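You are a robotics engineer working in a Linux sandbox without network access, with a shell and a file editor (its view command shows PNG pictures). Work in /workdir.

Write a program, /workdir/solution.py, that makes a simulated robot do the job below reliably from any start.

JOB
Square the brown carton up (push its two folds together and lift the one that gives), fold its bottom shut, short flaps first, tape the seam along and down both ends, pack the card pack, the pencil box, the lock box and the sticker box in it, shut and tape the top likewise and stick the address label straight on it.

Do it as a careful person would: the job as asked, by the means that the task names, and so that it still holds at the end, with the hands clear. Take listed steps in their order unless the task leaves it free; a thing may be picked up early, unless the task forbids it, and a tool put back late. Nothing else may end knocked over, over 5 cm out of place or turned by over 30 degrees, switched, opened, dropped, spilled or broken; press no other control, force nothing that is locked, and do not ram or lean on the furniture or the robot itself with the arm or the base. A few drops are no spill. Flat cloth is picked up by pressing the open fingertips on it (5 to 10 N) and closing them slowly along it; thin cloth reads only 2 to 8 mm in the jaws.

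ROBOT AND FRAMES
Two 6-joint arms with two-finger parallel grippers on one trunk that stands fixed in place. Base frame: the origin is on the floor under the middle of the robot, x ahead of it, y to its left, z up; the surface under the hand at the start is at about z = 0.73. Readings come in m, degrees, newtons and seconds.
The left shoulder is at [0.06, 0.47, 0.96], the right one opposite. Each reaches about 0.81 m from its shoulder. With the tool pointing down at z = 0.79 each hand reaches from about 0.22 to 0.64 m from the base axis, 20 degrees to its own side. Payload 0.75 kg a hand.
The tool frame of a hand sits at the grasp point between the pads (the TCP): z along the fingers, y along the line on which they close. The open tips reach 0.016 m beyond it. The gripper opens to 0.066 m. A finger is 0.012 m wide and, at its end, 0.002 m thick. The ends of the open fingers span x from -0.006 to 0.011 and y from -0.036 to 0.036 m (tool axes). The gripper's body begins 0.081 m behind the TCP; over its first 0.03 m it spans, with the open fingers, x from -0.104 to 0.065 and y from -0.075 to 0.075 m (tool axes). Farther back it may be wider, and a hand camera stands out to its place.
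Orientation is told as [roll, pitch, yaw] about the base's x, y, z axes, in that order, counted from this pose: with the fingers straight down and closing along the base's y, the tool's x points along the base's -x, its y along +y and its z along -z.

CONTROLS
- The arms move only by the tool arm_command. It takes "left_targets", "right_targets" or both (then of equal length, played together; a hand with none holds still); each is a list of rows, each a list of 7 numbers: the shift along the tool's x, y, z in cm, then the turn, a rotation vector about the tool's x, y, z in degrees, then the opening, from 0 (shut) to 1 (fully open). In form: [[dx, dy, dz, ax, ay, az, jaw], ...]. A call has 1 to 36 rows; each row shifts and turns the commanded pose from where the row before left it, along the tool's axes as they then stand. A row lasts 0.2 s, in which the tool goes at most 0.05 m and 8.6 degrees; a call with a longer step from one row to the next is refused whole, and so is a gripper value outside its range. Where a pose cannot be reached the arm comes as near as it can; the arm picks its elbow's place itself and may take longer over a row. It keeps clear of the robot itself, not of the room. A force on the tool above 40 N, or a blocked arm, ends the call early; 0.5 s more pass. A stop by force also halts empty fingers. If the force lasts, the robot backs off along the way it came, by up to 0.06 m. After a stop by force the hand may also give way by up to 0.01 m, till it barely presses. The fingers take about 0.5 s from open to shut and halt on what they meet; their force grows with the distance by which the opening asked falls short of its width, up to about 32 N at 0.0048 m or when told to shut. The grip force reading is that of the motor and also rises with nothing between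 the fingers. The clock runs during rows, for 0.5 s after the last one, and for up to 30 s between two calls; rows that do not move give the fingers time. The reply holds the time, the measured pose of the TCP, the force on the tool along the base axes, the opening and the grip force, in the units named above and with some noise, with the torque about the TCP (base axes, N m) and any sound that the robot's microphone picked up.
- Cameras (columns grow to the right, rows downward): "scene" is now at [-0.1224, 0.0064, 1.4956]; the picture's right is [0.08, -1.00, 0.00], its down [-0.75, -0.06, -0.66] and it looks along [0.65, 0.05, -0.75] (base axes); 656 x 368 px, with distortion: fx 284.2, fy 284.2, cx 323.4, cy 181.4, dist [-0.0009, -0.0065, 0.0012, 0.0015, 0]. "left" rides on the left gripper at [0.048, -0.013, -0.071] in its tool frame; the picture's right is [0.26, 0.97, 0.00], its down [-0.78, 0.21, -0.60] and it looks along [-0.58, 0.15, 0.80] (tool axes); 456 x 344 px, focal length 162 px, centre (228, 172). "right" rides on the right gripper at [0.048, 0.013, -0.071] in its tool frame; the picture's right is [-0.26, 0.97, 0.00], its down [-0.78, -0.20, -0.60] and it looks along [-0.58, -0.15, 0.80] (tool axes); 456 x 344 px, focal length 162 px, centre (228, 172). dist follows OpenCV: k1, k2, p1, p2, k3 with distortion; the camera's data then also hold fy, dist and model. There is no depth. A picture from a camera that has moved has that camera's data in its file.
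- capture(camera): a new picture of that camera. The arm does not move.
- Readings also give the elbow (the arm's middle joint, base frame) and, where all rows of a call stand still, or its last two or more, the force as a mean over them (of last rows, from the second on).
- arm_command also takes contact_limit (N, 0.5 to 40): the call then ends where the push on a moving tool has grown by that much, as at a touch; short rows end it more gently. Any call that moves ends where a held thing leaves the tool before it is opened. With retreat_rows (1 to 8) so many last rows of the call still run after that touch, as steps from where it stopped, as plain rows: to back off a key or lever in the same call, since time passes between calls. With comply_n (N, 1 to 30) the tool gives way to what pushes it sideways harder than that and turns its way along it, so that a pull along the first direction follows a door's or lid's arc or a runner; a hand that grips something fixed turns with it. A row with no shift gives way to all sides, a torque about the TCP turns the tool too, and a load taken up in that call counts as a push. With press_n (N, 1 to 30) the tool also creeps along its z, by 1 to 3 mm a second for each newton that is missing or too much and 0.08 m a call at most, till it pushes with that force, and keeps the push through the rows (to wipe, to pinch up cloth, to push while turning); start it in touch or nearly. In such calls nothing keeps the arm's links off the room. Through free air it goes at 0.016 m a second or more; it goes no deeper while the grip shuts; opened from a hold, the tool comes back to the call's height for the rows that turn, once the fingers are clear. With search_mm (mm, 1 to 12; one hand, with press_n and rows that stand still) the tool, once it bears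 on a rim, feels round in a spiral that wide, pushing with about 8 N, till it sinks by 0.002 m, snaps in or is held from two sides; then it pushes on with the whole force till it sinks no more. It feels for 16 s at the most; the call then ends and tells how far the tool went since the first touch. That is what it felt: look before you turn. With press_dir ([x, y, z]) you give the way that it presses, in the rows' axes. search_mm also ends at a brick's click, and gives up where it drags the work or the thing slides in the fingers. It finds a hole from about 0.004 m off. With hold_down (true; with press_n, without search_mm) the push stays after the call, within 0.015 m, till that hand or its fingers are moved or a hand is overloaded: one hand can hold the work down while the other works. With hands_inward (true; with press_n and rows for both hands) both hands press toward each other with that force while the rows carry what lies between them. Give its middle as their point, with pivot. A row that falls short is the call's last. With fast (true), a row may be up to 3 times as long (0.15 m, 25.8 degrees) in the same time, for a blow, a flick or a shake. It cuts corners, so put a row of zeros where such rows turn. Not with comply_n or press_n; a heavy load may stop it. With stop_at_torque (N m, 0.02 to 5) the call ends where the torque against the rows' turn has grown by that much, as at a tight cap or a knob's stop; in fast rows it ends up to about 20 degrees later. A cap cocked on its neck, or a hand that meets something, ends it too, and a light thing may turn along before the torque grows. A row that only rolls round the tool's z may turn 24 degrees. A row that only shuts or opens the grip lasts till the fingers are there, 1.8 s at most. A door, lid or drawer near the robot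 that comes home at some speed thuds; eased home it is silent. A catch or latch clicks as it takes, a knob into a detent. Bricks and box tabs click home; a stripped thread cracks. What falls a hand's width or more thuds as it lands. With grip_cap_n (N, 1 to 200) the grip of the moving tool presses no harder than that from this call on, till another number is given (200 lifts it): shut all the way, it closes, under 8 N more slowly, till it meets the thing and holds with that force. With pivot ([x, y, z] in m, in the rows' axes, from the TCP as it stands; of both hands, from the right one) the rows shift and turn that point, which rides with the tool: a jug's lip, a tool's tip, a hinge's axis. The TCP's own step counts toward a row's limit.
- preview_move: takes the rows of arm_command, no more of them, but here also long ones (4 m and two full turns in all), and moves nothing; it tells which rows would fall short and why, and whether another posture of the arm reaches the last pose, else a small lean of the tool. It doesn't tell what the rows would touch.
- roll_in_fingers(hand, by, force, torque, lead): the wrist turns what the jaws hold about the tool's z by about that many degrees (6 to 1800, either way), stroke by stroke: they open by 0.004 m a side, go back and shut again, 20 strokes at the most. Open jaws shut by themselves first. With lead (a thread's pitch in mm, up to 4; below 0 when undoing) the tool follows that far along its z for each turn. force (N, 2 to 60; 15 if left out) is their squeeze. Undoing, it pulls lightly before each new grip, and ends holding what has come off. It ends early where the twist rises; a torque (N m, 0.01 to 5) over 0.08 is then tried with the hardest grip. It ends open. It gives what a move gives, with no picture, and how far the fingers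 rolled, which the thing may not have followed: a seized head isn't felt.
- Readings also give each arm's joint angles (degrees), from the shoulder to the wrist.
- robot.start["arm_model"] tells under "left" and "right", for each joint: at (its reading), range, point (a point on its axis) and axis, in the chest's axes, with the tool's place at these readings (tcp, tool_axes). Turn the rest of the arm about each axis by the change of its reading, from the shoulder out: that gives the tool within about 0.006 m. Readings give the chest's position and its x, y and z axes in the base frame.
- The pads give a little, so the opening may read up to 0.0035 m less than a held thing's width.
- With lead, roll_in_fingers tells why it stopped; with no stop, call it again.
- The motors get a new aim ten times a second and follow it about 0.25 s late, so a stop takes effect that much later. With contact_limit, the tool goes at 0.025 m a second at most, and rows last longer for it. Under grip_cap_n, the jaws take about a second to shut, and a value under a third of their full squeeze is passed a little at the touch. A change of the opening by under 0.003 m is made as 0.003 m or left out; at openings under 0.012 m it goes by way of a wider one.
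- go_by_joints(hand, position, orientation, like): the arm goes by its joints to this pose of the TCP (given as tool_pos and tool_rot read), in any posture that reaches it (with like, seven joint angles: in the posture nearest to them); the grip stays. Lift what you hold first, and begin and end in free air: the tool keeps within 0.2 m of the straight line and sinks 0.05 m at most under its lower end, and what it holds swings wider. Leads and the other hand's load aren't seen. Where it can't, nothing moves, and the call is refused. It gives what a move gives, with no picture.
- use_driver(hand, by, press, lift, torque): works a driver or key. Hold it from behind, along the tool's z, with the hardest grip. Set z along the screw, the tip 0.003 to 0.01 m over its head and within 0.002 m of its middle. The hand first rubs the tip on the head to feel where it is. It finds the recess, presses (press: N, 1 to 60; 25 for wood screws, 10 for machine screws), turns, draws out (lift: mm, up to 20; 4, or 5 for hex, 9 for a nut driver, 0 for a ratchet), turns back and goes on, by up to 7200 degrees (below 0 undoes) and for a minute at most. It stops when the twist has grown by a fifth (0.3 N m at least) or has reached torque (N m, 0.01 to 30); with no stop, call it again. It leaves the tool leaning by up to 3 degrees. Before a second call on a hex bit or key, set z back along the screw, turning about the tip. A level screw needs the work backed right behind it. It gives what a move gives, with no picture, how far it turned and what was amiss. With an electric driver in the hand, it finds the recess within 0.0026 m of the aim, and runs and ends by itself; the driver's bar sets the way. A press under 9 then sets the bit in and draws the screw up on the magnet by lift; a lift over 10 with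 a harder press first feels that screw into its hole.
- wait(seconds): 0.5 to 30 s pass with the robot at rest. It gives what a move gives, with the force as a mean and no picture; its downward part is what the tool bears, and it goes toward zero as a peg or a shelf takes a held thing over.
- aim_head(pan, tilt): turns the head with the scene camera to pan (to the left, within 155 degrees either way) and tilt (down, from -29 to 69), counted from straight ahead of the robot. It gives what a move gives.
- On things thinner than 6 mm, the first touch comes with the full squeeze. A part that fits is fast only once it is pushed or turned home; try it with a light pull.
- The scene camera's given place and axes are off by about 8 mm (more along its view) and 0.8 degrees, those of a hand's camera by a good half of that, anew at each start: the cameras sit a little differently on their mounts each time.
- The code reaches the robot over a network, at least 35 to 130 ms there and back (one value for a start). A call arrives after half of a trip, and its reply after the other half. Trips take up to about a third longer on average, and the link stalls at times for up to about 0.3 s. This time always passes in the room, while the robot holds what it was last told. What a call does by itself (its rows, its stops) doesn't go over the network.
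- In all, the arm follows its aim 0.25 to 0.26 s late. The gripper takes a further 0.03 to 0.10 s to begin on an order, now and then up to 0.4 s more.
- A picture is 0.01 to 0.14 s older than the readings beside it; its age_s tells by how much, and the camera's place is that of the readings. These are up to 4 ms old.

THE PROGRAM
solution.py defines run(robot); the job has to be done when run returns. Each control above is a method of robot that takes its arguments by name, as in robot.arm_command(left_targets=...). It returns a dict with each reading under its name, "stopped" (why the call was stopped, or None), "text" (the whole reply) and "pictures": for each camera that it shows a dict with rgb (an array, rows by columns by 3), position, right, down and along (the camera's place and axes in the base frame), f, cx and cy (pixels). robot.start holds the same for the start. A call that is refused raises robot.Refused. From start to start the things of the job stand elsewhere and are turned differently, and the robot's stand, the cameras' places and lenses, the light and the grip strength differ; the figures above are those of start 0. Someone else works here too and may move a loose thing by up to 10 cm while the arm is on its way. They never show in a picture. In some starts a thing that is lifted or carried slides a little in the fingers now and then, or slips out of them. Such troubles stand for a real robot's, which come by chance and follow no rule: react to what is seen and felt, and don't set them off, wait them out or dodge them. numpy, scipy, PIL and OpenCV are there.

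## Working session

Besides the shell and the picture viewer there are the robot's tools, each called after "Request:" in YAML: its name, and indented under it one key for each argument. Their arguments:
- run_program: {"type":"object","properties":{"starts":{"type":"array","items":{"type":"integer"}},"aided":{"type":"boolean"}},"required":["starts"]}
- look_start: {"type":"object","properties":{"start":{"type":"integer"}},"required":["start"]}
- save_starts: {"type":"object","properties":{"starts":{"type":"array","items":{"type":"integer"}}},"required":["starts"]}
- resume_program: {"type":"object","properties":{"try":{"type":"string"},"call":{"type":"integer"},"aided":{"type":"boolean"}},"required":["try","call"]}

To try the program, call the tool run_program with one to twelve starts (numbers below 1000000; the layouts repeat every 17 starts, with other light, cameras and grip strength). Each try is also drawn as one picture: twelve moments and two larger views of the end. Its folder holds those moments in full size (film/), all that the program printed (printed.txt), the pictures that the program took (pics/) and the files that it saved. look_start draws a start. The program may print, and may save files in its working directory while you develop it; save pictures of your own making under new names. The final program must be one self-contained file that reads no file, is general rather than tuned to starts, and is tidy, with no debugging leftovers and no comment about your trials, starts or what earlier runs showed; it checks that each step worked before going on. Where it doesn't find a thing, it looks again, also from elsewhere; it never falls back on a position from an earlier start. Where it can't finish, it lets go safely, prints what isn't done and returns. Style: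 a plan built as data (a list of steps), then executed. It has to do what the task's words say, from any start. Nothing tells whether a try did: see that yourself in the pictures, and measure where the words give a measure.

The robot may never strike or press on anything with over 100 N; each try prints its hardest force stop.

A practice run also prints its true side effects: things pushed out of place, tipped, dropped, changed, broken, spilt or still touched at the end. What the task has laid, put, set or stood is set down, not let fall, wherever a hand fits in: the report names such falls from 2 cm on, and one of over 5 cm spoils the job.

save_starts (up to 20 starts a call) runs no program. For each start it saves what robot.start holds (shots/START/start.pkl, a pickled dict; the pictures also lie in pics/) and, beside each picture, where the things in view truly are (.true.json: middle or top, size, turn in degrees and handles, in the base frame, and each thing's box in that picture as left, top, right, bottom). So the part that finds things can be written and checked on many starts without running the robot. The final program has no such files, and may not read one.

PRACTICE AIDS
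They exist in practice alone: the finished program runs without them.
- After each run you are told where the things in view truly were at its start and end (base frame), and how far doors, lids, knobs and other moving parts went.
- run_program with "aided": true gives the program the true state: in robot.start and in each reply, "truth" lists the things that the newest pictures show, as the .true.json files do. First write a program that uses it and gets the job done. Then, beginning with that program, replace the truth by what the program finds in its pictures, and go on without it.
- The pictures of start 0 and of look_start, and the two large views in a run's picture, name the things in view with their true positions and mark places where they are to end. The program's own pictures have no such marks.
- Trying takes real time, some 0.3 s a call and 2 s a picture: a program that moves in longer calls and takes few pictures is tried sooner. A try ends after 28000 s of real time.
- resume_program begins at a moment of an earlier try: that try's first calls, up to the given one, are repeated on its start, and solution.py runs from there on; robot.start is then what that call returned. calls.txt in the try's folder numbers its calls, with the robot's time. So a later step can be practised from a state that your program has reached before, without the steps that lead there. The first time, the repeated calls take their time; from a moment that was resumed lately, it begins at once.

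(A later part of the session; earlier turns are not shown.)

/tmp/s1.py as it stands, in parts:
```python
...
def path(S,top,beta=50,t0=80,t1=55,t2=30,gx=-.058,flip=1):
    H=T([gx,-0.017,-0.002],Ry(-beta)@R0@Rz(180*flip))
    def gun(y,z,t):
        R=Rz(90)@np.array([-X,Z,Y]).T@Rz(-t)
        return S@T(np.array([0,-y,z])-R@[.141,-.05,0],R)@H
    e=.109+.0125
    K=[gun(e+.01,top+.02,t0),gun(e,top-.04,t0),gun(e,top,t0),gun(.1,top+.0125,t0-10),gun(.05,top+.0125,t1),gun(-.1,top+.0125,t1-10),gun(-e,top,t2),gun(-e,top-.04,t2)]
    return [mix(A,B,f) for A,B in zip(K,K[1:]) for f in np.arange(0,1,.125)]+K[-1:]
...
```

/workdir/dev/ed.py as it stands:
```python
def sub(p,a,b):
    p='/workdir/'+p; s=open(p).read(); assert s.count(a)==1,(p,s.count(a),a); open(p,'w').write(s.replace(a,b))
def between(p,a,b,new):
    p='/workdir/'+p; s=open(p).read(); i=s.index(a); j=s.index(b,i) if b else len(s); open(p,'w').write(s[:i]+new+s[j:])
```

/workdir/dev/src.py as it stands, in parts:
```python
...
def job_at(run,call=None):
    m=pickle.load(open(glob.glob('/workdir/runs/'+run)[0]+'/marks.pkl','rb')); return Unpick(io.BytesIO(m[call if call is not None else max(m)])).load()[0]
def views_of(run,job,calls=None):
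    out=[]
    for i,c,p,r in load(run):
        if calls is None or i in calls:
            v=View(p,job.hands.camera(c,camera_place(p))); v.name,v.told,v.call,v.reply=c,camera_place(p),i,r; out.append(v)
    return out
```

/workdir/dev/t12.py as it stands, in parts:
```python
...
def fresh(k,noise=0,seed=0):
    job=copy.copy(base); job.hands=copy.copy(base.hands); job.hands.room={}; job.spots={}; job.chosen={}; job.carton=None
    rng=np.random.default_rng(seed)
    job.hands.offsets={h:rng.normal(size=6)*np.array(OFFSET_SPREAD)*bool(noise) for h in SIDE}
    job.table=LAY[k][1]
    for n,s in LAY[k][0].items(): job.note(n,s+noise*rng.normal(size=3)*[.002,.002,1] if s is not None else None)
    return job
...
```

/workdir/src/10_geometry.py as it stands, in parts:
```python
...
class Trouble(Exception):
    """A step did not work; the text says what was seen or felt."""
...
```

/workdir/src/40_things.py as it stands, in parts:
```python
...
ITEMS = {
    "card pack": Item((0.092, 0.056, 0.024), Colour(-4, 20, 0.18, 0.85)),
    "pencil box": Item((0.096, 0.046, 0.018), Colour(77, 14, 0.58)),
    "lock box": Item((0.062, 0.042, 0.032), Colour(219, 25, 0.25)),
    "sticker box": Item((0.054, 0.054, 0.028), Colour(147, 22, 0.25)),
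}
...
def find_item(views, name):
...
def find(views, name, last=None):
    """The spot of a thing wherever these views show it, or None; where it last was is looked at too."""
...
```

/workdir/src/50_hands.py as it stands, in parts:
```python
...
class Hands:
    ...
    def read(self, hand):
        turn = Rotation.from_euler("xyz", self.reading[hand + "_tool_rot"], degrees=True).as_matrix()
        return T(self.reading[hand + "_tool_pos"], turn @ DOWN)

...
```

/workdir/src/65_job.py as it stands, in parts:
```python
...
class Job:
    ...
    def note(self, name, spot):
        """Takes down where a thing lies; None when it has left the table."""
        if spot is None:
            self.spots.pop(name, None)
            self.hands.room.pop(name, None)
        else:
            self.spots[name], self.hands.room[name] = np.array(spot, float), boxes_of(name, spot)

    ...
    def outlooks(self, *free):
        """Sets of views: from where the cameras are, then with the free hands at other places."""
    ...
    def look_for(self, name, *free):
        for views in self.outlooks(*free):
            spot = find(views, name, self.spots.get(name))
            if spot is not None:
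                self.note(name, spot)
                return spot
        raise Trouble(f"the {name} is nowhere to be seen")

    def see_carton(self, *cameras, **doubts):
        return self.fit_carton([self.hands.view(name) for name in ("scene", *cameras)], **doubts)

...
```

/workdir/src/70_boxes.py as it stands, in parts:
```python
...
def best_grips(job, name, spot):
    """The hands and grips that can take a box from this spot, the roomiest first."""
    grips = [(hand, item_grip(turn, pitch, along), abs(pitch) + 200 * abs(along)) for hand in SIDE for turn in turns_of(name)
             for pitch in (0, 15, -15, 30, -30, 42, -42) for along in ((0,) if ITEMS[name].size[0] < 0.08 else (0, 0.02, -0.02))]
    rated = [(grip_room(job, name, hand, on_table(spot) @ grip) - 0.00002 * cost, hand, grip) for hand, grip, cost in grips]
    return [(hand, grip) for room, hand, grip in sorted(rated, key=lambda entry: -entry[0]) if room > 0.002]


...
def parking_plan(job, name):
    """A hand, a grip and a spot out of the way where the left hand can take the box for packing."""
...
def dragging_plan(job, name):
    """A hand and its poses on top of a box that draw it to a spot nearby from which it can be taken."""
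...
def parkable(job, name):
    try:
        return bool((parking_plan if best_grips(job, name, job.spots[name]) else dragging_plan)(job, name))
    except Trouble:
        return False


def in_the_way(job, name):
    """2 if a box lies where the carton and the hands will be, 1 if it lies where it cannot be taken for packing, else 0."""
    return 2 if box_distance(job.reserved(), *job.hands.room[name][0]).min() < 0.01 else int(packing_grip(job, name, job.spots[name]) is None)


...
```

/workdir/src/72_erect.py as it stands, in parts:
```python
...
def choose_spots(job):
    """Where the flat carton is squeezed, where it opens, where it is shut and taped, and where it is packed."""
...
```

```bash
cd /workdir; cat dev/t12.py dev/src.py; cat dev/t14.py; ls shots | head -80 | tr '\n' ' '; grep -n "def find_item" -A32 src/40_things.py
```

```text
import sys; sys.path.insert(0,'/workdir/dev')
from src import *
import copy
LAY=pickle.load(open('/workdir/dev/layouts.pkl','rb')); base=job_at('111_start36',25)
def fresh(k,noise=0,seed=0):
    job=copy.copy(base); job.hands=copy.copy(base.hands); job.hands.room={}; job.spots={}; job.chosen={}; job.carton=None
    rng=np.random.default_rng(seed)
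    job.hands.offsets={h:rng.normal(size=6)*np.array(OFFSET_SPREAD)*bool(noise) for h in SIDE}
    job.table=LAY[k][1]
    for n,s in LAY[k][0].items(): job.note(n,s+noise*rng.normal(size=3)*[.002,.002,1] if s is not None else None)
    return job
if __name__=='__main__':
  for k in map(int,sys.argv[1:]):
    job=fresh(k); t=time.time(); choose_spots(job); out=[]
    for _ in range(10):
        room = {name: box_distance(job.reserved(), *job.hands.room[name][0]).min() for name in ITEMS}
        way=sorted((name for name in ITEMS if room[name] < 0.01), key=lambda name: -job.spots[name][1])
        name = next((name for name in way if parkable(job, name)), None)
        if name is None: break
        hand,grip,spot=parking_plan(job,name); job.note(name,spot); out.append(name[:4]+hand[0])
    print(k,job.chosen['packing'],out,'STUCK',way,'nogrip',[n for n in ITEMS if packing_grip(job,n,job.spots[n]) is None],round(time.time()-t),flush=True)
import glob as _g
for _f in sorted(_g.glob('/workdir/src/*.py')): exec(compile(open(_f).read(),_f,'exec'))
import pickle,json,glob,os,sys,time
np.set_printoptions(precision=3,suppress=True,linewidth=190)
def read(r,h): return T(r[h+'_tool_pos'],Rotation.from_euler('xyz',r[h+'_tool_rot'],degrees=True).as_matrix()@DOWN)
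from PIL import Image
def load(run):
    """list of (call, camera, picture, reply)"""
    d=glob.glob('/workdir/runs/'+run)[0]; out=[]; last={}; J={}
    for f in sorted(glob.glob(d+'/pics/*.json')): J[f]=json.load(open(f))
    used=set()
    for i,(n,k,r) in enumerate(x for x in pickle.load(open(d+"/log.pkl","rb")) if x[0]!='joints'):
        last=r={**last,**r}
        for c,p in r['pictures'].items():
            f=[x for x,j in J.items() if x not in used and x.endswith(c+'.json') and np.allclose(j['position'],p['position'],atol=1e-4) and abs(j.get('age_s',0)-p.get('age_s',0))<1e-4]
            if f: used.add(f[0]); out.append((i,c,dict(p,rgb=np.array(Image.open(f[0].replace('.json','.png')).convert('RGB'))),r))
    return out
def draw(view,shape,place=None,s=2,crop=None,mask=False):
    im=view.rgb.copy()
    if mask: im[view.free<.5]=(im[view.free<.5]*.5+[0,0,90]).astype(np.uint8)
    im=cv2.resize(im,None,fx=s,fy=s,interpolation=cv2.INTER_CUBIC); P=Pieces(view,shape,place)
    if len(P.edge):
        P.nearest_edges()
        for e,f,t,h in zip(P.ends,P.found,P.trust,P.hidden[:,4]):
            a,b=((e+.5)*s-.5)*16; a,b=a*.75+b*.25,a*.25+b*.75
            cv2.line(im,tuple(a.astype(int)),tuple(b.astype(int)),(0,120,255) if h else (0,255,0) if t>.4 and abs(f)<1.5 else (255,0,0),1,cv2.LINE_AA,4)
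    if crop: im=im[int(crop[1]*s):int(crop[3]*s),int(crop[0]*s):int(crop[2]*s)]
    return im
def sheet(ims,cols,name='a'):
    h=max(i.shape[0] for i in ims); w=max(i.shape[1] for i in ims); ims=[np.pad(i,((0,h-i.shape[0]),(0,w-i.shape[1]),(0,0))) for i in ims]; ims+=[ims[0]*0]*(-len(ims)%cols)
    Image.fromarray(np.vstack([np.hstack(ims[i:i+cols]) for i in range(0,len(ims),cols)])).save(f'/workdir/v/{name}.png')
SURVEYS={int(d.split('start')[1])%17:os.path.basename(d) for d in sorted(glob.glob('/workdir/runs/071_*'))+sorted(glob.glob('/workdir/runs/07[23]_*'))}
def truth_of(L):
    tr={}
    for i,c,p,r in L:
        for t in r.get('truth',[]): tr[t['name']]=t
    return tr
def true_spots(tr):
    o={n:np.array([*tr[n]['centre'][:2],tr[n]['yaw']]) for n in ITEMS}
    c=tr['brown carton inside']; o['flat']=np.array([*(np.array(c['top'])+Rz(c['yaw']+90)@[.04,0,0])[:2],c['yaw']+90])
    o['gun']=np.array([*tr['red tape gun']['centre'][:2],tr['red tape gun']['yaw']]); t=tr['label feeder']; o['feeder']=np.array([*t['centre'][:2],t['yaw']+90]); return o
def miss(n,a,b):
    d=np.array(a)-b; d[2]=wrap(d[2],90 if n=='sticker box' else 180 if n in ITEMS else 360); return d*[1000,1000,1]
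import io
class Unpick(pickle.Unpickler):
    def persistent_load(s,n): return globals()[n]
def job_at(run,call=None):
    m=pickle.load(open(glob.glob('/workdir/runs/'+run)[0]+'/marks.pkl','rb')); return Unpick(io.BytesIO(m[call if call is not None else max(m)])).load()[0]
def views_of(run,job,calls=None):
    out=[]
    for i,c,p,r in load(run):
        if calls is None or i in calls:
            v=View(p,job.hands.camera(c,camera_place(p))); v.name,v.told,v.call,v.reply=c,camera_place(p),i,r; out.append(v)
    return out
import sys; sys.path.insert(0,'/workdir/dev')
from src import *
ims=[]
for run in sorted(glob.glob('/workdir/runs/111_*')):
    L=load(os.path.basename(run))[:1]; i,c,p,r=L[0]; v=View(p,camera_place(p)); tr=truth_of(L); o=[]
    for n in ITEMS:
        share=colour_map([v],ITEMS[n].colour,TABLE+ITEMS[n].size[2]*.7); merit=blur(share,.028)-1.5*blur(share,.08)
        s=summits(merit,2); o.append([(GRID[c][:2].round(2).tolist(),round(float(merit[c]),2)) for c in s])
    print(run[-7:],*o)
    if '34' in run[-2:]: ims=[v.rgb,(v.painted(ITEMS['pencil box'].colour)[...,None]*[255,255,255]).astype(np.uint8)]
sheet(ims,2)
0 1 10 11 12 13 14 15 16 2 3 4 5 6 7 8 9 181:def find_item(views, name):
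182-    size, colour = ITEMS[name]
183-    share, white, wood = (colour_map(views, paint, TABLE + size[2] * 0.7) for paint in (colour, WHITE, BROWN))
184-    merit = (blur(share, 0.028) - 1.5 * blur(share, 0.08)) * (0.3 + blur(white, 0.02)) * (0.3 + blur(wood, 0.08))
185-    if merit.max() < 0.008:
186-        return None
187-    others = lambda view: sum(view.painted(item.colour) for other, item in ITEMS.items() if other != name)
188-    masks = [view.free * (2 * view.body * (1 - others(view)) - 1) for view in views]
189-    spot, filled = silhouette(views, masks, GRID[summits(merit, 1)[0]][:2], size, range(0, 180, 5))
190-    return spot if filled > 0.4 else None
191-
192-
193-def spot_fit(views, name, guess, spread=(0.008, 0.008, 4)):
194-    return Fit(views, lambda spot: shape_of(name, spot), guess, spread)
195-
196-
197-def find(views, name, last=None):
198-    """The spot of a thing wherever these views show it, or None; where it last was is looked at too."""
199-    if name == "feeder":
200-        return find_feeder(views)
201-    if name in ITEMS:
202-        spot = find_item(views, name)
203-        return spot if spot is None or len(views) == 1 else spot_fit(views, name, spot, (0.004, 0.004, 4)).values
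204-    guesses = {"flat": flat_guesses, "gun": gun_guesses}[name](views) + ([] if last is None else [last])
205-    best = max((spot_fit(views, name, guess) for guess in guesses), key=lambda fit: fit.score ** 2 * fit.seen)
206-    return best.values if best.score > 0.5 and best.seen > 12 else None
207-
208-
209-def largest_patch(mask):
210-    """The outline of the largest patch of a map, as points on the table."""
211-    contours = cv2.findContours(mask.astype(np.uint8), cv2.RETR_EXTERNAL, cv2.CHAIN_APPROX_NONE)[0]
212-    cells = max(contours, key=cv2.contourArea)[:, 0] if contours else np.zeros((0, 2), int)
213-    return GRID[cells[:, 1], cells[:, 0], :2]
```

```bash
cd /workdir; cat > dev/t17.py <<'EOF'
import sys; sys.path.insert(0,'/workdir/dev')
from src import *
from collections import Counter
C=Counter()
for run in sorted(glob.glob('/workdir/runs/'+sys.argv[1])):
    run=os.path.basename(run); job=job_at(run); V=views_of(run,job); known={}
    for k,v in enumerate(V):
        if k>int(sys.argv[2]): break
        tr={t['name']:t for t in v.reply.get('truth',[])}; known.update(tr)
        if v.call==0 and v.name!='scene': continue
        for n in ITEMS:
            s=find_item([v],n); t=known.get(n)
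            if t is None: continue
            if s is None: res='none' if n in tr and v.name=='scene' else 'unseen'
            else: res='ok' if np.linalg.norm(s[:2]-t['centre'][:2])<.025 else 'WRONG'
            C[v.name=='scene',res]+=1
            if res in('WRONG','none'): print(run,v.call,v.name,n,res,s,t['centre'],flush=True)
print(C)
EOF
(python3 dev/t17.py '111_start3*' 22 > /tmp/a.txt &  python3 dev/t17.py '111_start4[0-6]' 14 > /tmp/b.txt; wait); cat /tmp/a.txt /tmp/b.txt | cut -c1-150
```

```text
111_start34 7 left card pack WRONG [ 0.398 -0.614 15.   ] [0.397, 0.423, 0.742]
111_start34 7 left pencil box WRONG [  0.382  -0.768 150.   ] [0.278, 0.277, 0.739]
111_start34 7 left sticker box WRONG [ 0.362  0.162 65.   ] [0.323, 0.151, 0.744]
111_start34 8 right pencil box WRONG [  0.284   0.232 105.   ] [0.278, 0.277, 0.739]
111_start34 10 left card pack WRONG [ 0.29 -0.54 30.  ] [0.397, 0.423, 0.742]
111_start34 21 left card pack WRONG [ 0.256 -0.612 25.   ] [0.397, 0.423, 0.742]
111_start34 21 left sticker box WRONG [ 0.366  0.164 75.   ] [0.323, 0.151, 0.744]
111_start34 22 right lock box WRONG [ 0.446  0.256 90.   ] [0.389, 0.323, 0.746]
111_start34 30 left card pack WRONG [ 0.35  0.46 95.  ] [0.397, 0.423, 0.742]
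111_start34 40 left pencil box WRONG [ 0.238  0.294 15.   ] [0.278, 0.277, 0.739]
111_start35 19 right pencil box WRONG [ 0.326  0.154 45.   ] [0.362, 0.19, 0.739]
111_start35 29 scene card pack none None [0.416, 0.091, 0.742]
111_start35 29 scene pencil box none None [0.362, 0.19, 0.739]
111_start35 43 scene sticker box none None [0.537, 0.092, 0.744]
111_start36 26 scene lock box none None [0.464, 0.171, 0.746]
111_start36 29 scene pencil box none None [0.416, 0.005, 0.739]
111_start37 26 scene lock box none None [0.367, 0.175, 0.746]
111_start39 11 right lock box WRONG [  0.35    0.102 100.   ] [0.33, 0.179, 0.746]
111_start39 26 scene sticker box none None [0.502, 0.18, 0.744]
111_start39 44 right card pack WRONG [  0.316   0.274 110.   ] [0.332, 0.294, 0.742]
Counter({(False, 'ok'): 224, (True, 'ok'): 101, (False, 'unseen'): 75, (False, 'WRONG'): 13, (True, 'none'): 7})
111_start40 10 left card pack WRONG [ 0.398 -0.72  40.   ] [0.413, 0.239, 0.742]
111_start42 7 left card pack WRONG [ 0.394 -0.728 15.   ] [0.426, 0.295, 0.742]
111_start42 10 left card pack WRONG [ 0.518 -0.568 50.   ] [0.426, 0.295, 0.742]
111_start42 11 right card pack WRONG [  0.442   0.322 170.   ] [0.426, 0.295, 0.742]
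111_start43 8 right lock box WRONG [  0.516   0.19  150.   ] [0.49, 0.228, 0.746]
111_start44 8 right pencil box WRONG [  0.424   0.328 155.   ] [0.384, 0.336, 0.739]
111_start44 21 left sticker box WRONG [ 0.578  0.056 25.   ] [0.587, 0.022, 0.744]
111_start45 7 left card pack WRONG [ 0.514 -0.436 40.   ] [0.43, 0.313, 0.742]
111_start45 7 left pencil box WRONG [ 0.436 -0.782 10.   ] [0.443, 0.17, 0.739]
111_start45 10 left card pack WRONG [ 0.368 -0.418 25.   ] [0.43, 0.313, 0.742]
111_start45 10 left pencil box WRONG [ 0.432 -0.8   30.   ] [0.443, 0.17, 0.739]
111_start45 15 right card pack WRONG [ 0.45 -0.38 20.  ] [0.43, 0.313, 0.742]
111_start46 11 right pencil box WRONG [  0.47   0.27 130.  ] [0.469, 0.301, 0.739]
111_start46 22 right card pack WRONG [ 0.402 -0.482 55.   ] [0.282, 0.125, 0.742]
Counter({(False, 'ok'): 211, (False, 'unseen'): 83, (True, 'ok'): 56, (False, 'WRONG'): 14})
```

```bash
cd /workdir; python3 - <<'EOF'
exec(open('/workdir/dev/ed.py').read())
between('dev/t12.py',"if __name__",None,'''if __name__=='__main__':
  for k in map(int,sys.argv[2:]):
    job=fresh(k,float(sys.argv[1]),k); t=time.time(); choose_spots(job); out=[]
    for _ in range(8):
        awkward = sorted(((in_the_way(job, name), job.spots[name][1], name) for name in ITEMS), reverse=True)
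        name = next((name for need, _, name in awkward if need and parkable(job, name)), None)
        if name is None: break
        if not best_grips(job, name, job.spots[name]):
            hand,pose,by=dragging_plan(job,name); job.note(name,job.spots[name]+by); out.append('DRAG'+name[:4]+hand[0]+str(by.round(2)))
        if in_the_way(job,name):
            try: hand,grip,spot=parking_plan(job,name); job.note(name,spot); out.append(name[:4]+hand[0])
            except Trouble as e: out.append(str(e))
    print(k,job.chosen['packing'],out,'LEFT',[(n,in_the_way(job,n)) for n in ITEMS if in_the_way(job,n)],round(time.time()-t),flush=True)
''')
EOF
(timeout 550 python3 dev/t12.py 1 0 1 2 3 4 5 6 7 8 > /tmp/a.txt 2>&1 &  timeout 550 python3 dev/t12.py 1 9 10 11 12 13 14 15 16 > /tmp/b.txt 2>&1; wait); cat /tmp/a.txt /tmp/b.txt | cut -c1-250
```

```text
0 [  0.35  -0.04 -31.  ] ['sticl'] LEFT [] 9
1 [  0.37  -0.02 -31.  ] ['lockl', 'cardl', 'sticl'] LEFT [] 10
2 [  0.37  -0.03 -31.  ] ['sticl', 'pencl'] LEFT [] 9
3 [  0.35  -0.03 -31.  ] ['lockl', 'sticl', 'pencl', 'DRAGcardl[0.04 0.   0.  ]', 'cardl'] LEFT [] 13
4 [  0.36  -0.03 -31.  ] ['pencl'] LEFT [] 7
5 [  0.36  -0.03 -31.  ] ['cardl', 'pencl', 'lockl'] LEFT [] 9
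6 [  0.37  -0.03 -31.  ] ['pencr', 'sticl'] LEFT [] 10
7 [  0.34  -0.04 -31.  ] ['lockl', 'cardl', 'pencr'] LEFT [] 10
8 [  0.39  -0.01 -31.  ] ['lockl', 'pencl'] LEFT [] 8
9 [  0.34  -0.04 -31.  ] ['pencl', 'cardl'] LEFT [] 10
10 [  0.36  -0.03 -31.  ] ['cardl', 'DRAGsticr[-0.04  0.    0.  ]', 'sticr', 'sticl'] LEFT [] 14
11 [  0.34  -0.04 -31.  ] ['sticl'] LEFT [] 8
12 [  0.4   0.  -31. ] ['sticl', 'cardl'] LEFT [] 10
13 [  0.35  -0.04 -31.  ] ['pencl', 'cardl'] LEFT [] 9
14 [  0.42   0.   -24.  ] ['cardl', 'pencl'] LEFT [] 8
15 [  0.36  -0.03 -31.  ] ['pencl', 'lockr', 'lockl', 'cardl'] LEFT [] 12
16 [  0.34  -0.04 -31.  ] ['lockl', 'cardl'] LEFT [] 9
```

```bash
cd /workdir; python3 - <<'EOF'
exec(open('/workdir/dev/ed.py').read())
between('src/65_job.py','    def look_for(','    def see_carton(','''    def look_for(self, name, *free):
        """A thing that turns up far from where it was has to be seen there twice."""
        last = self.spots.get(name)
        expected = [] if last is None else [(last, 0.14)]
        for views in self.outlooks(*free):
            spot = find(views, name, last)
            if spot is not None:
                if any(np.linalg.norm((spot - other)[:2]) < within for other, within in expected):
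                    self.note(name, spot)
                    return spot
                expected.append((spot, 0.025))
        raise Trouble(f"the {name} is nowhere to be seen")

''')
EOF
cat src/72_erect.py src/74_fold.py src/77_turn.py
```

```text
# ---------------------------------------------------------------- opening the carton and standing it up

LIFT = ((0.05, 0.97, 0.13, -10), (0.12, 1.01, 0.45, -14), (0.3, 1.045, 0.8, -7), (0.75, 1.02, 1.0, 0), (1, 0.985, 1.03, 0))


def choose_spots(job):
    """Where the flat carton is squeezed, where it opens, where it is shut and taped, and where it is packed."""
    flat = job.spots["flat"]
    job.choose("opening", np.arange(0.39, 0.47, 0.02), np.arange(-0.24, -0.07, 0.02), (-10, 0, 10), lambda spot: 0.01 * spot[1])
    job.choose("working", np.arange(0.37, 0.44, 0.01), np.arange(-0.13, -0.04, 0.015), (45, 50, 55, 60))
    job.choose("packing", np.arange(0.34, 0.43, 0.01), np.arange(-0.04, 0.05, 0.01), (-31, -24, -17))
    job.choose("popping", flat[0] + np.arange(-7, 5) * 0.015, flat[1] + np.arange(-5, 9) * 0.015, (flat[2], -20, 0),
               lambda spot: 0.03 * np.linalg.norm((spot - flat)[:2]) + 0.008 * (spot[2] != flat[2]))


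def slide_flat(job):
    """Draws the flat carton under the fingertips to where both hands can get at its folds."""
    hands = job.hands
    if job.carton:
        if find([hands.view(name) for name in ("scene", *SIDE)], "flat", job.carton.spot) is None:
            return
        job.carton = None
        del hands.room["carton"]
    least = lambda spot: min(value for name, value in job.room_at(SKETCHES["popping"], spot).items() if name not in ITEMS)
    for _ in range(5):
        flat, goal = job.look_for("flat", *SIDE), job.chosen["popping"]
        if least(flat) > min(0.008, least(goal) - 0.004):
            job.chosen["popping"] = flat
            return
        turning = abs(goal[2] - flat[2]) > 6
        way = [mix(on_table(flat), on_table(goal if turning else [*goal[:2], flat[2]]), share) for share in np.linspace(0, 1, 7)]
        push = lambda grip, k: 3 * unit((way[-1] @ grip - way[0] @ grip)[:3, 3]) * (k > 0) - 8 * Z
        aims = lambda hand, grip: [pressing(hand, place @ grip, push(grip, k)) for k, place in enumerate(way)]
        grips = {}
        for hand in SIDE if turning else ["right"]:
            ys = {"left": (0.06, 0.02), "right": (-0.17, -0.2) if turning else (-0.09, -0.13, -0.17)}[hand]
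            options = [tip([x, y, 0.011], Rz(turn) @ DOWN) for y in ys for x in (0, -0.08, 0.08) for turn in END[hand] * np.arange(0, -181, -45)]
            room = lambda grip: hands.clearance(hand, [raised(way[0] @ grip, 0.035), *(raised(aim, 0.03) for aim in aims(hand, grip))], 1, ["flat"])
            grips[hand] = max(options, key=lambda grip: min(0.03, room(grip)))
        hands.travel({hand: raised(way[0] @ grip, 0.035) for hand, grip in grips.items()}, {hand: 1 for hand in grips})
        hands.move({hand: aims(hand, grip) for hand, grip in grips.items()}, step=0.01, turn=3, jolts=1)
        hands.move({hand: raised(way[-1] @ grip, 0.05) for hand, grip in grips.items()}, step=0.02)
        job.note("flat", spot_of(way[-1]))
    raise Trouble("the flat carton would not slide into reach")


def squeezing(flat, angle, roll, leans, force):
    """The aims for a squeeze. The left arm is wound up by 14 N at most; beyond that the right one pushes it back."""
    (left, left_push), (right, right_push) = opening(flat, angle, roll, leans, force).values()
    aim = pressing("left", left, left_push * min(1, 14 / max(force, 1)), TIP_CORNER)
    give = (aim - pressing("left", left, left_push, TIP_CORNER))[:3, 3] @ flat[:3, 1] * flat[:3, 1]
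    return {"left": aim, "right": pressing("right", shifted(right, give), right_push, TIP_CORNER)}


def square_up(job):
    """Pushes the folds together, lifts the right one, and bends the creases on past square so that they stay open."""
    hands, end = job.hands, on_table(job.chosen["opening"])
    spot, gape = (job.carton.spot, job.carton.skew + 90) if job.carton else (job.spots["flat"], 0)
    if gape > 50:
        return
    flat, stage = on_table(spot), np.array([gape, 0, *FOLD_LEANS.values(), 0.0])
    folds = opening(flat, gape, 0, FOLD_LEANS.values(), 0)
    beside = lambda y, z: {hand: shifted(pose, flat[:3, :3] @ [0, END[hand] * y, z]) for hand, (pose, _) in folds.items()}
    span = lambda: np.linalg.norm(np.subtract(*(app(hands.at(hand), TIP_CORNER) for hand in SIDE)))

    def squeeze(start, stage, count):
        stages = [start + (stage - start) * share for share in shares(count)]
        places = [mix(flat, end, np.interp(angle, (35, 70), (0, 1)) if start[0] < 70 else 1) for angle, *_ in stages]
        aims = [squeezing(place, angle, roll, leans, force) for place, (angle, roll, *leans, force) in zip(places, stages)]
        hands.move({hand: [aim[hand] for aim in aims] for hand in SIDE}, step=0.008, turn=4, jolts=1)
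        return stage

    def pop(stage):
        stage = squeeze(stage, np.array([0, 0, *FOLD_LEANS.values(), 12.0]), 4)
        shut = span()
        for push in (np.array([16, 0, *FOLD_LEANS.values(), 18.0]), *(np.r_[OPENING[0, :4], force] for force in (18, 23, 28))):
            stage = squeeze(stage, push, 4)
            if span() < 0.325:
                raise Trouble("the fingers have slipped off the folds")
            if span() < shut - 0.008 and stage[0] > 30:
                return stage
        squeeze(stage, np.array([0, 0, *FOLD_LEANS.values(), 3.0]), 6)
        raise Trouble("the carton would not give")

    hands.travel(beside(0.012, 0.04), {hand: 0.7 for hand in SIDE})
    if not gape and spot_fit([hands.view("scene")], "flat", spot, (0.003, 0.003, 1)).score < 0.45:
        raise Trouble("the carton is not where it was")
    job.note("flat", None)
    job.note_carton(Carton(spot, gape - 88, OPEN, ON_FLAPS, True))
    job.maybe = [job.carton._replace(skew=skew) for skew in (-75, -60, -45, -25)]
    hands.move(beside(0.012, 0.01), step=0.012)
    hands.settle(*SIDE)
    hands.move({hand: [beside(0.012, 0)[hand], beside(-0.005, 0)[hand]] for hand in SIDE}, step=0.004)
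    stage = squeeze(stage, np.r_[stage[:4], 10], 3) if gape else pop(stage)
    for next_stage in OPENING[int(gape > 35):]:
        stage = squeeze(stage, next_stage, 1 + int(abs(next_stage[0] - stage[0]) / 6))
    resting = opening(end, 62, 0, (50, 0), 0)
    hands.move({"left": [shifted(resting["left"][0], end[:3, :3] @ [0, 0.015, 0.004])], "right": resting["right"][0]}, step=0.01)
    hands.move({"left": raised(hands.aim["left"], 0.05), "right": shifted(resting["right"][0], [0, -0.03, 0.04])}, step=0.02)
    job.note_carton(spot=job.chosen["opening"], skew=LYING_SKEW)
    hands.rest()
    if not job.see_carton(*SIDE, skew=8) or job.carton.skew < -40:
        raise Trouble("the carton has not stayed open")


def stand_up(job):
    """Lifts the open carton by its upper bottom flap, which swings it upright, and stands it on its top flaps."""
    hands, tube = job.hands, job.carton
    if not tube.lying:
        return
    standing = Carton(spot_of(on_table(job.chosen["working"]) @ STANDING), LYING_SKEW, OPEN, ON_FLAPS)
    job.maybe = [tube, standing]
    pinch = place_of(tube) @ roof_pinch(tube.skew)
    before = shifted(raised(pinch, -0.024), on_table(tube.spot)[:3, :3] @ [-0.03, 0, 0])
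    hands.travel({"right": raised(before, 0.06)}, {"right": 1})
    hands.move({"right": [before, raised(pinch, -0.024)]}, step=0.012)
    hands.play({"right": [raised(pinch, z) for z in (-0.02, -0.016, -0.01, -0.005, 0, 0)]}, {"right": 0}, grip_cap_n=200)
    if not 0.001 < hands.gap("right") < 0.008:
        raise Trouble("the carton's flap is not between the fingers")
    end = place_of(standing) @ roof_pinch(LYING_SKEW, 0)
    way = [T([*mix(pinch, end, along)[:2, 3], height], Rz(aside) @ mix(pinch, end, turned)[:3, :3]) for along, height, turned, aside in LIFT]
    hands.move({"right": way}, step=0.015, turn=5)
    hands.move({"right": pressing("right", end, -3 * Z)}, step=0.005)
    hands.grip({"right": 0.6})
    hands.move({"right": backed(end, 0.06)}, step=0.02)
    job.note_carton(standing)
    hands.rest("right")
    if not job.see_carton(*SIDE, shift=0.015, skew=10):
        raise Trouble("the carton does not stand upright")
    job.maybe = []


# ---------------------------------------------------------------- folding the flaps

SLACK, HOLD_DOWN, TRAPPING, ANCHORED = 0.014, 14.0, 34.0, -15.0
BRACING = {"left": (0.5, HOLD_DOWN), "right": (1.0, 8.0)}  # the share of the other hand's push that a hand meets, and how it presses down


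def pinch_flaps(job, *flaps):
    """Takes these flaps between the fingertips: long ones firmly, short ones lightly."""
    hands, carton = job.hands, job.carton
    holds = {FLAP_HANDS[flap]: flap_pinch(place_of(carton), flap, carton.flaps[flap], carton.skew, firm=1 - flap % 2)[0] for flap in flaps}
    wide = 1 if flaps[0] % 2 else 0.7
    back = 0.066 if flaps == (2,) else 0.035
    hands.travel({hand: hands.hovering(hand, backed(hold, back), 0.02) for hand, hold in holds.items()}, {hand: wide for hand in holds})
    hands.move(holds, step=0.012)
    hands.grip({hand: 0 for hand in holds}, 8 if flaps[0] % 2 else 200)
    if any(hands.gap(hand) < 0.001 for hand in holds):
        hands.grip({hand: wide for hand in holds})
        hands.move({hand: backed(hold, back + 0.015) for hand, hold in holds.items()})
        raise Trouble("a flap is not between the fingers")


def flap_push(flap, angle, way, firm):
    """A loose flap is pushed shut; a firmly pinched one is pressed down, which keeps the carton from sliding."""
    if flap == 0:
        return 8.5 * unit(way * (1 - firm) - 0.5 * Z) * np.interp(angle, (42, 50), (0, 1))
    return (7.5, 4.5)[flap % 2] * way * np.clip(0.3 + angle / 20, 0.3, 1) * (1 - firm) - 8 * (firm == 1) * Z


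def swing_flaps(job, goals, firm=(0, 0), braced=None):
    """Turns flaps inward to these angles. Firm tells how the pinch begins and ends; braced is where the other hand holds the carton."""
    hands, place, paths, jaws, ends = job.hands, place_of(job.carton), {}, {}, {}
    count = 2 + int(max(*(abs(goal - job.carton.flaps[flap]) / 4 for flap, goal in goals.items()), 14 * (firm[0] - firm[1])))
    for flap, goal in goals.items():
        hand = FLAP_HANDS[flap]
        for share in shares(count):
            angle, held = np.interp(share, (0, 1), (job.carton.flaps[flap], goal)), np.interp(share, (0, 1), firm)
            pose, way, jaw = ends[hand] = flap_pinch(place, flap, angle, slack=SLACK * (held < 1), firm=held)
            push = flap_push(flap, angle, way, held)
            paths.setdefault(hand, []).append(pressing(hand, pose, push))
            jaws.setdefault(hand, []).append(jaw * (held < 1))
            if braced is not None:
                against, down = BRACING[OTHER[hand]]
                paths.setdefault(OTHER[hand], []).append(pressing(OTHER[hand], braced, -against * push * [1, 1, 0] - down * Z))
    free = hands.play(paths, jaws, grip_cap_n=200)
    job.note_carton(flaps=tuple(goals.get(flap, angle) for flap, angle in enumerate(job.carton.flaps)))
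    if not free or any((pose - hands.at(hand))[:3, 3] @ way > 0.022 for hand, (pose, way, _) in ends.items()):
        raise Trouble("a flap has jammed")


def hold_down(job, x, y):
    """Lays the left hand's finger on this place of the shut flaps, and presses there."""
    hands, place = job.hands, place_of(job.carton)
    hands.move({"left": [raised(hands.at("left"), 0.024), holding(place, x, y, 0.02), holding(place, x, y)]}, {"left": AJAR}, step=0.012)
    hands.move({"left": pressing("left", holding(place, x, y), -HOLD_DOWN * Z)}, step=0.01)


def turn_by_short_flaps(job, goal):
    """Squares the carton and takes it to a spot, with a hand on each short flap."""
    start = job.carton
    pinch_flaps(job, 1, 3)
    upright = np.array(start.flaps) * [1, 0, 1, 0]
    states = [start._replace(skew=start.skew * (1 - share), flaps=start.flaps + (upright - start.flaps) * share) for share in shares(4)]
    states += [states[-1]._replace(spot=start.spot + (goal - start.spot) * share) for share in shares(10)]
    job.hands.move({FLAP_HANDS[flap]: [flap_pinch(place_of(state), flap, state.flaps[flap], state.skew)[0] for state in states] for flap in (1, 3)},
                   step=0.01, turn=4)
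    job.note_carton(states[-1])


def straddle_short_flaps(job):
    """Sets a finger outside each short flap, however far these have sprung up."""
    hands, (left, _, right, _) = job.hands, job.carton.flaps
    holds = {FLAP_HANDS[flap]: flap_pinch(place_of(job.carton), flap, 15)[0] for flap in (1, 3)}
    hands.travel({hand: hands.hovering(hand, backed(hold, 0.035), 0.02) for hand, hold in holds.items()}, {hand: 1 for hand in holds})
    hands.move(holds, step=0.012)
    job.note_carton(flaps=(left, 15, right, 15))


def fold_short_flaps(job):
    goal = job.chosen["working"]
    if job.creased and job.carton.flaps[0] > TRAPPING:
        return
    if job.creased:
        straddle_short_flaps(job)
    else:
        job.maybe = [job.carton._replace(spot=goal, skew=0.0)]
        turn_by_short_flaps(job, goal)
    job.creased = True
    job.maybe = [job.carton._replace(flaps=flaps) for flaps in ((0, 60, -5, 60), (20, 80, -5, 80), (46, 85, -5, 85), (46, 85, 46, 85))]
    for angle in (30, 102):
        swing_flaps(job, {1: angle, 3: angle})


def trap_short_flaps(job):
    """The right hand keeps both short flaps down until the left long flap is over them, and then holds the carton by the other."""
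    hands, place = job.hands, place_of(job.carton)
    near, way, _ = flap_pinch(place, 1, 104, slack=-0.022)
    leaving = [raised(flap_pinch(place, 3, angle, slack=SLACK)[0], up) for angle, up in ((70, 0.015), (40, 0.05))]
    hands.move({"left": pressing("left", near, 4 * way), "right": [*leaving, toggle(place, 0.045, -0.02, 0.1)]}, {"left": 0}, step=0.02)
    hands.grip({"right": 1})
    hands.move({"right": [pressing("right", toggle(place, 0.045, y, z), -force * Z) for y, z, force in
                          ((-0.02, 0.05, 0), (-0.018, -0.008, 4), (0, -0.014, 6))]}, step=0.008)
    hands.move({"left": raised(backed(near, 0.07), 0.045)}, step=0.02)
    pinch_flaps(job, 0)
    swing_flaps(job, {0: 42}, (1, 1))
    hands.grip({"right": 0.3})
    hands.move({"right": [toggle(place, *way) for way in TOGGLE_OUT]}, step=0.012, turn=5)
    pinch_flaps(job, 2)
    swing_flaps(job, {2: ANCHORED}, (1, 1))
    for angle, firm in ((50, (1, 1)), (62, (1, 0)), (88, (0, 0))):
        swing_flaps(job, {0: angle}, firm, flap_pinch(place, 2, ANCHORED, firm=1)[0])


def touch_long_flaps(job):
    """Sets a fingertip on each of the long flaps that have sprung up."""
    holds = {FLAP_HANDS[flap]: flap_pinch(place_of(job.carton), flap, job.carton.flaps[flap], slack=SLACK) for flap in (0, 2)}
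    job.hands.travel({hand: raised(pose, 0.05) for hand, (pose, _, _) in holds.items()}, {hand: jaw for hand, (_, _, jaw) in holds.items()})
    job.hands.move({hand: pose for hand, (pose, _, _) in holds.items()}, step=0.01)
    swing_flaps(job, {0: 88})


def fold_long_flaps(job):
    """Ends with the left hand holding both long flaps down."""
    hands, place, sprung = job.hands, place_of(job.carton), job.carton.flaps[0] > TRAPPING
    (touch_long_flaps if sprung else trap_short_flaps)(job)
    brace = holding(place, 0.025, 0.086, lean=40)
    hands.move({"left": pressing("left", brace, -HOLD_DOWN * Z)}, {"left": AJAR}, step=0.006)
    if not sprung:
        swing_flaps(job, {2: -5}, (1, 0), brace)
    for angle in (max(30, job.carton.flaps[2]), 88):
        swing_flaps(job, {2: angle}, braced=brace)
    hands.move({"right": pressing("right", straddling(place), -11 * Z)}, {"right": 0.62}, step=0.008, turn=4)
    job.see_carton(flaps=1)
    hold_down(job, -0.018, 0.04)
    hands.move({"right": [straddling(place), raised(straddling(place), 0.06)]}, step=0.015)
    hands.rest("right")
    views = [hands.view(name) for name in ("scene", "right")]
    (shut, carton), (sprung, _) = (carton_fit(views, job.carton._replace(flaps=(88, 90, angle, 90)), flaps=(3, 1, 4, 1)) for angle in (88, 53))
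    if shut < max(0.4, sprung - 0.03):
        raise Trouble("the long flaps are not shut")
    job.note_carton(carton, flaps=SHUT)
    job.held_shut = True


# ---------------------------------------------------------------- turning the carton over and packing it

SQUEEZE, MID_AIR = 12.0, T([0.385, -0.04, TABLE + 0.204], Rz(100))


def turn_over(job):
    """Both hands clamp the carton by two opposite upright edges and roll it over between them."""
    hands = job.hands
    if job.carton.height == ON_BOTTOM:
        return
    job.maybe = [job.carton, Carton(job.chosen["packing"], 0.0, OPEN, ON_BOTTOM)]
    hands.rest()
    if not job.see_carton(*SIDE, shift=0.015, flaps=0.5):
        raise Trouble("the carton is not where it was")
    start, end = diagonal(job.carton.spot, ON_FLAPS - FLIP_HEIGHT), diagonal(job.chosen["packing"], ON_BOTTOM + FLIP_HEIGHT, True)

    def clamp(states, force=SQUEEZE, **pace):
        hands.move({hand: [pressing(hand, corner_grip(line, hand, *state), -END[hand] * force * line[:3, 0]) for line, *state in states]
                    for hand in SIDE}, **pace)
        if force and np.linalg.norm(hands.tips("left") - hands.tips("right")) < 0.175:
            raise Trouble("the carton is not between the hands")

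    hands.travel({hand: hands.hovering(hand, corner_grip(start, hand, 0, FLIP_PITCH, 0.045), 0.02) for hand in SIDE}, {hand: 1 for hand in SIDE})
    clamp([(start, 0, FLIP_PITCH, 0.04)], 0, step=0.012)
    hands.settle(*SIDE, within=0.003)
    clamp([(start, 0, FLIP_PITCH, 0.005)], 0, step=0.01)
    clamp([(start, 0, FLIP_PITCH)], step=0.008)
    leg = lambda low, share: T([*mix(low, MID_AIR, share ** 2)[:2, 3], mix(low, MID_AIR, share)[2, 3]], mix(low, MID_AIR, share ** 2)[:3, :3])
    clamp([(leg(start, share), 0, FLIP_PITCH * (1 - share)) for share in shares(7)], step=0.015, turn=5)
    clamp([(MID_AIR, roll, 0) for roll in sweep(0, 180, 6)], turn=6.5)
    clamp([(leg(end, 1 - share), 180, -FLIP_PITCH * share) for share in shares(9)[:-1]], step=0.015, turn=5)
    clamp([(raised(end, -0.005), 180, -FLIP_PITCH)], step=0.005)
    clamp([(end, 180, -FLIP_PITCH, 0.02), (raised(end, 0.015), 180, -FLIP_PITCH, 0.045)], 0, step=0.01)
    job.note_carton(job.maybe[1])
    job.creased = job.taped = False
    hands.rest()
    if not job.see_carton(*SIDE, shift=0.015, flaps=6):
        raise Trouble("the carton does not stand on its bottom")
    job.maybe = []


def spread_flaps(job):
    """Bends the long flaps outward, so that the hand fits in between them."""
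    hands, place = job.hands, place_of(job.carton)
    hands.travel({hand: raised(spreading(place, hand, 14), 0.045) for hand in SIDE}, {hand: 0 for hand in SIDE})
    hands.move({hand: spreading(place, hand, 14) for hand in SIDE}, step=0.015)
    outward = lambda hand, angle: place[:3, :3] @ Rz(90 + 90 * END[hand]) @ Ry(-angle) @ X
    hands.move({hand: [pressing(hand, spreading(place, hand, angle), 6 * outward(hand, angle)) for angle in sweep(0, -58, 6)] for hand in SIDE}, step=0.008)
    hands.move({hand: [spreading(place, hand, -12), raised(spreading(place, hand, -12), 0.05)] for hand in SIDE}, step=0.015)
    job.note_carton(flaps=(SPREAD, job.carton.flaps[1], SPREAD, job.carton.flaps[3]))
    hands.rest()
    if not job.see_carton(*SIDE, flaps=(10, 3, 10, 3)) or max(job.carton.flaps[::2]) > -15:
        raise Trouble("the long flaps have not stayed open")


def pack(job, name):
    """Stacks a box in one half of the carton."""
    hands = job.hands

    def choose():
        grip = packing_grip(job, name, job.spots[name])
        if grip is None:
            raise Trouble(f"the {name} lies where the hand cannot take it for packing")
        return "left", grip

    job.look_for(name, "left")
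    for _ in range(3):
        if packing_grip(job, name, job.spots[name]) is None:
            park(job, name)
    _, grip = take(job, name, choose)
    hands.travel({"left": packing_way(hands, place_of(job.carton), name, grip)[0]})
    still_holding(job, "left", name)
    job.see_carton("right", shift=0.004, flaps=2)
    above, between, inside = packing_way(hands, place_of(job.carton), name, grip)
    hands.move({"left": above})
    hands.settle("left")
    hands.move({"left": [between, raised(inside, 0.015)]}, step=0.015)
    set_down(job, "left", name, inside)
    hands.move({"left": [between, above]}, step=0.02)
```

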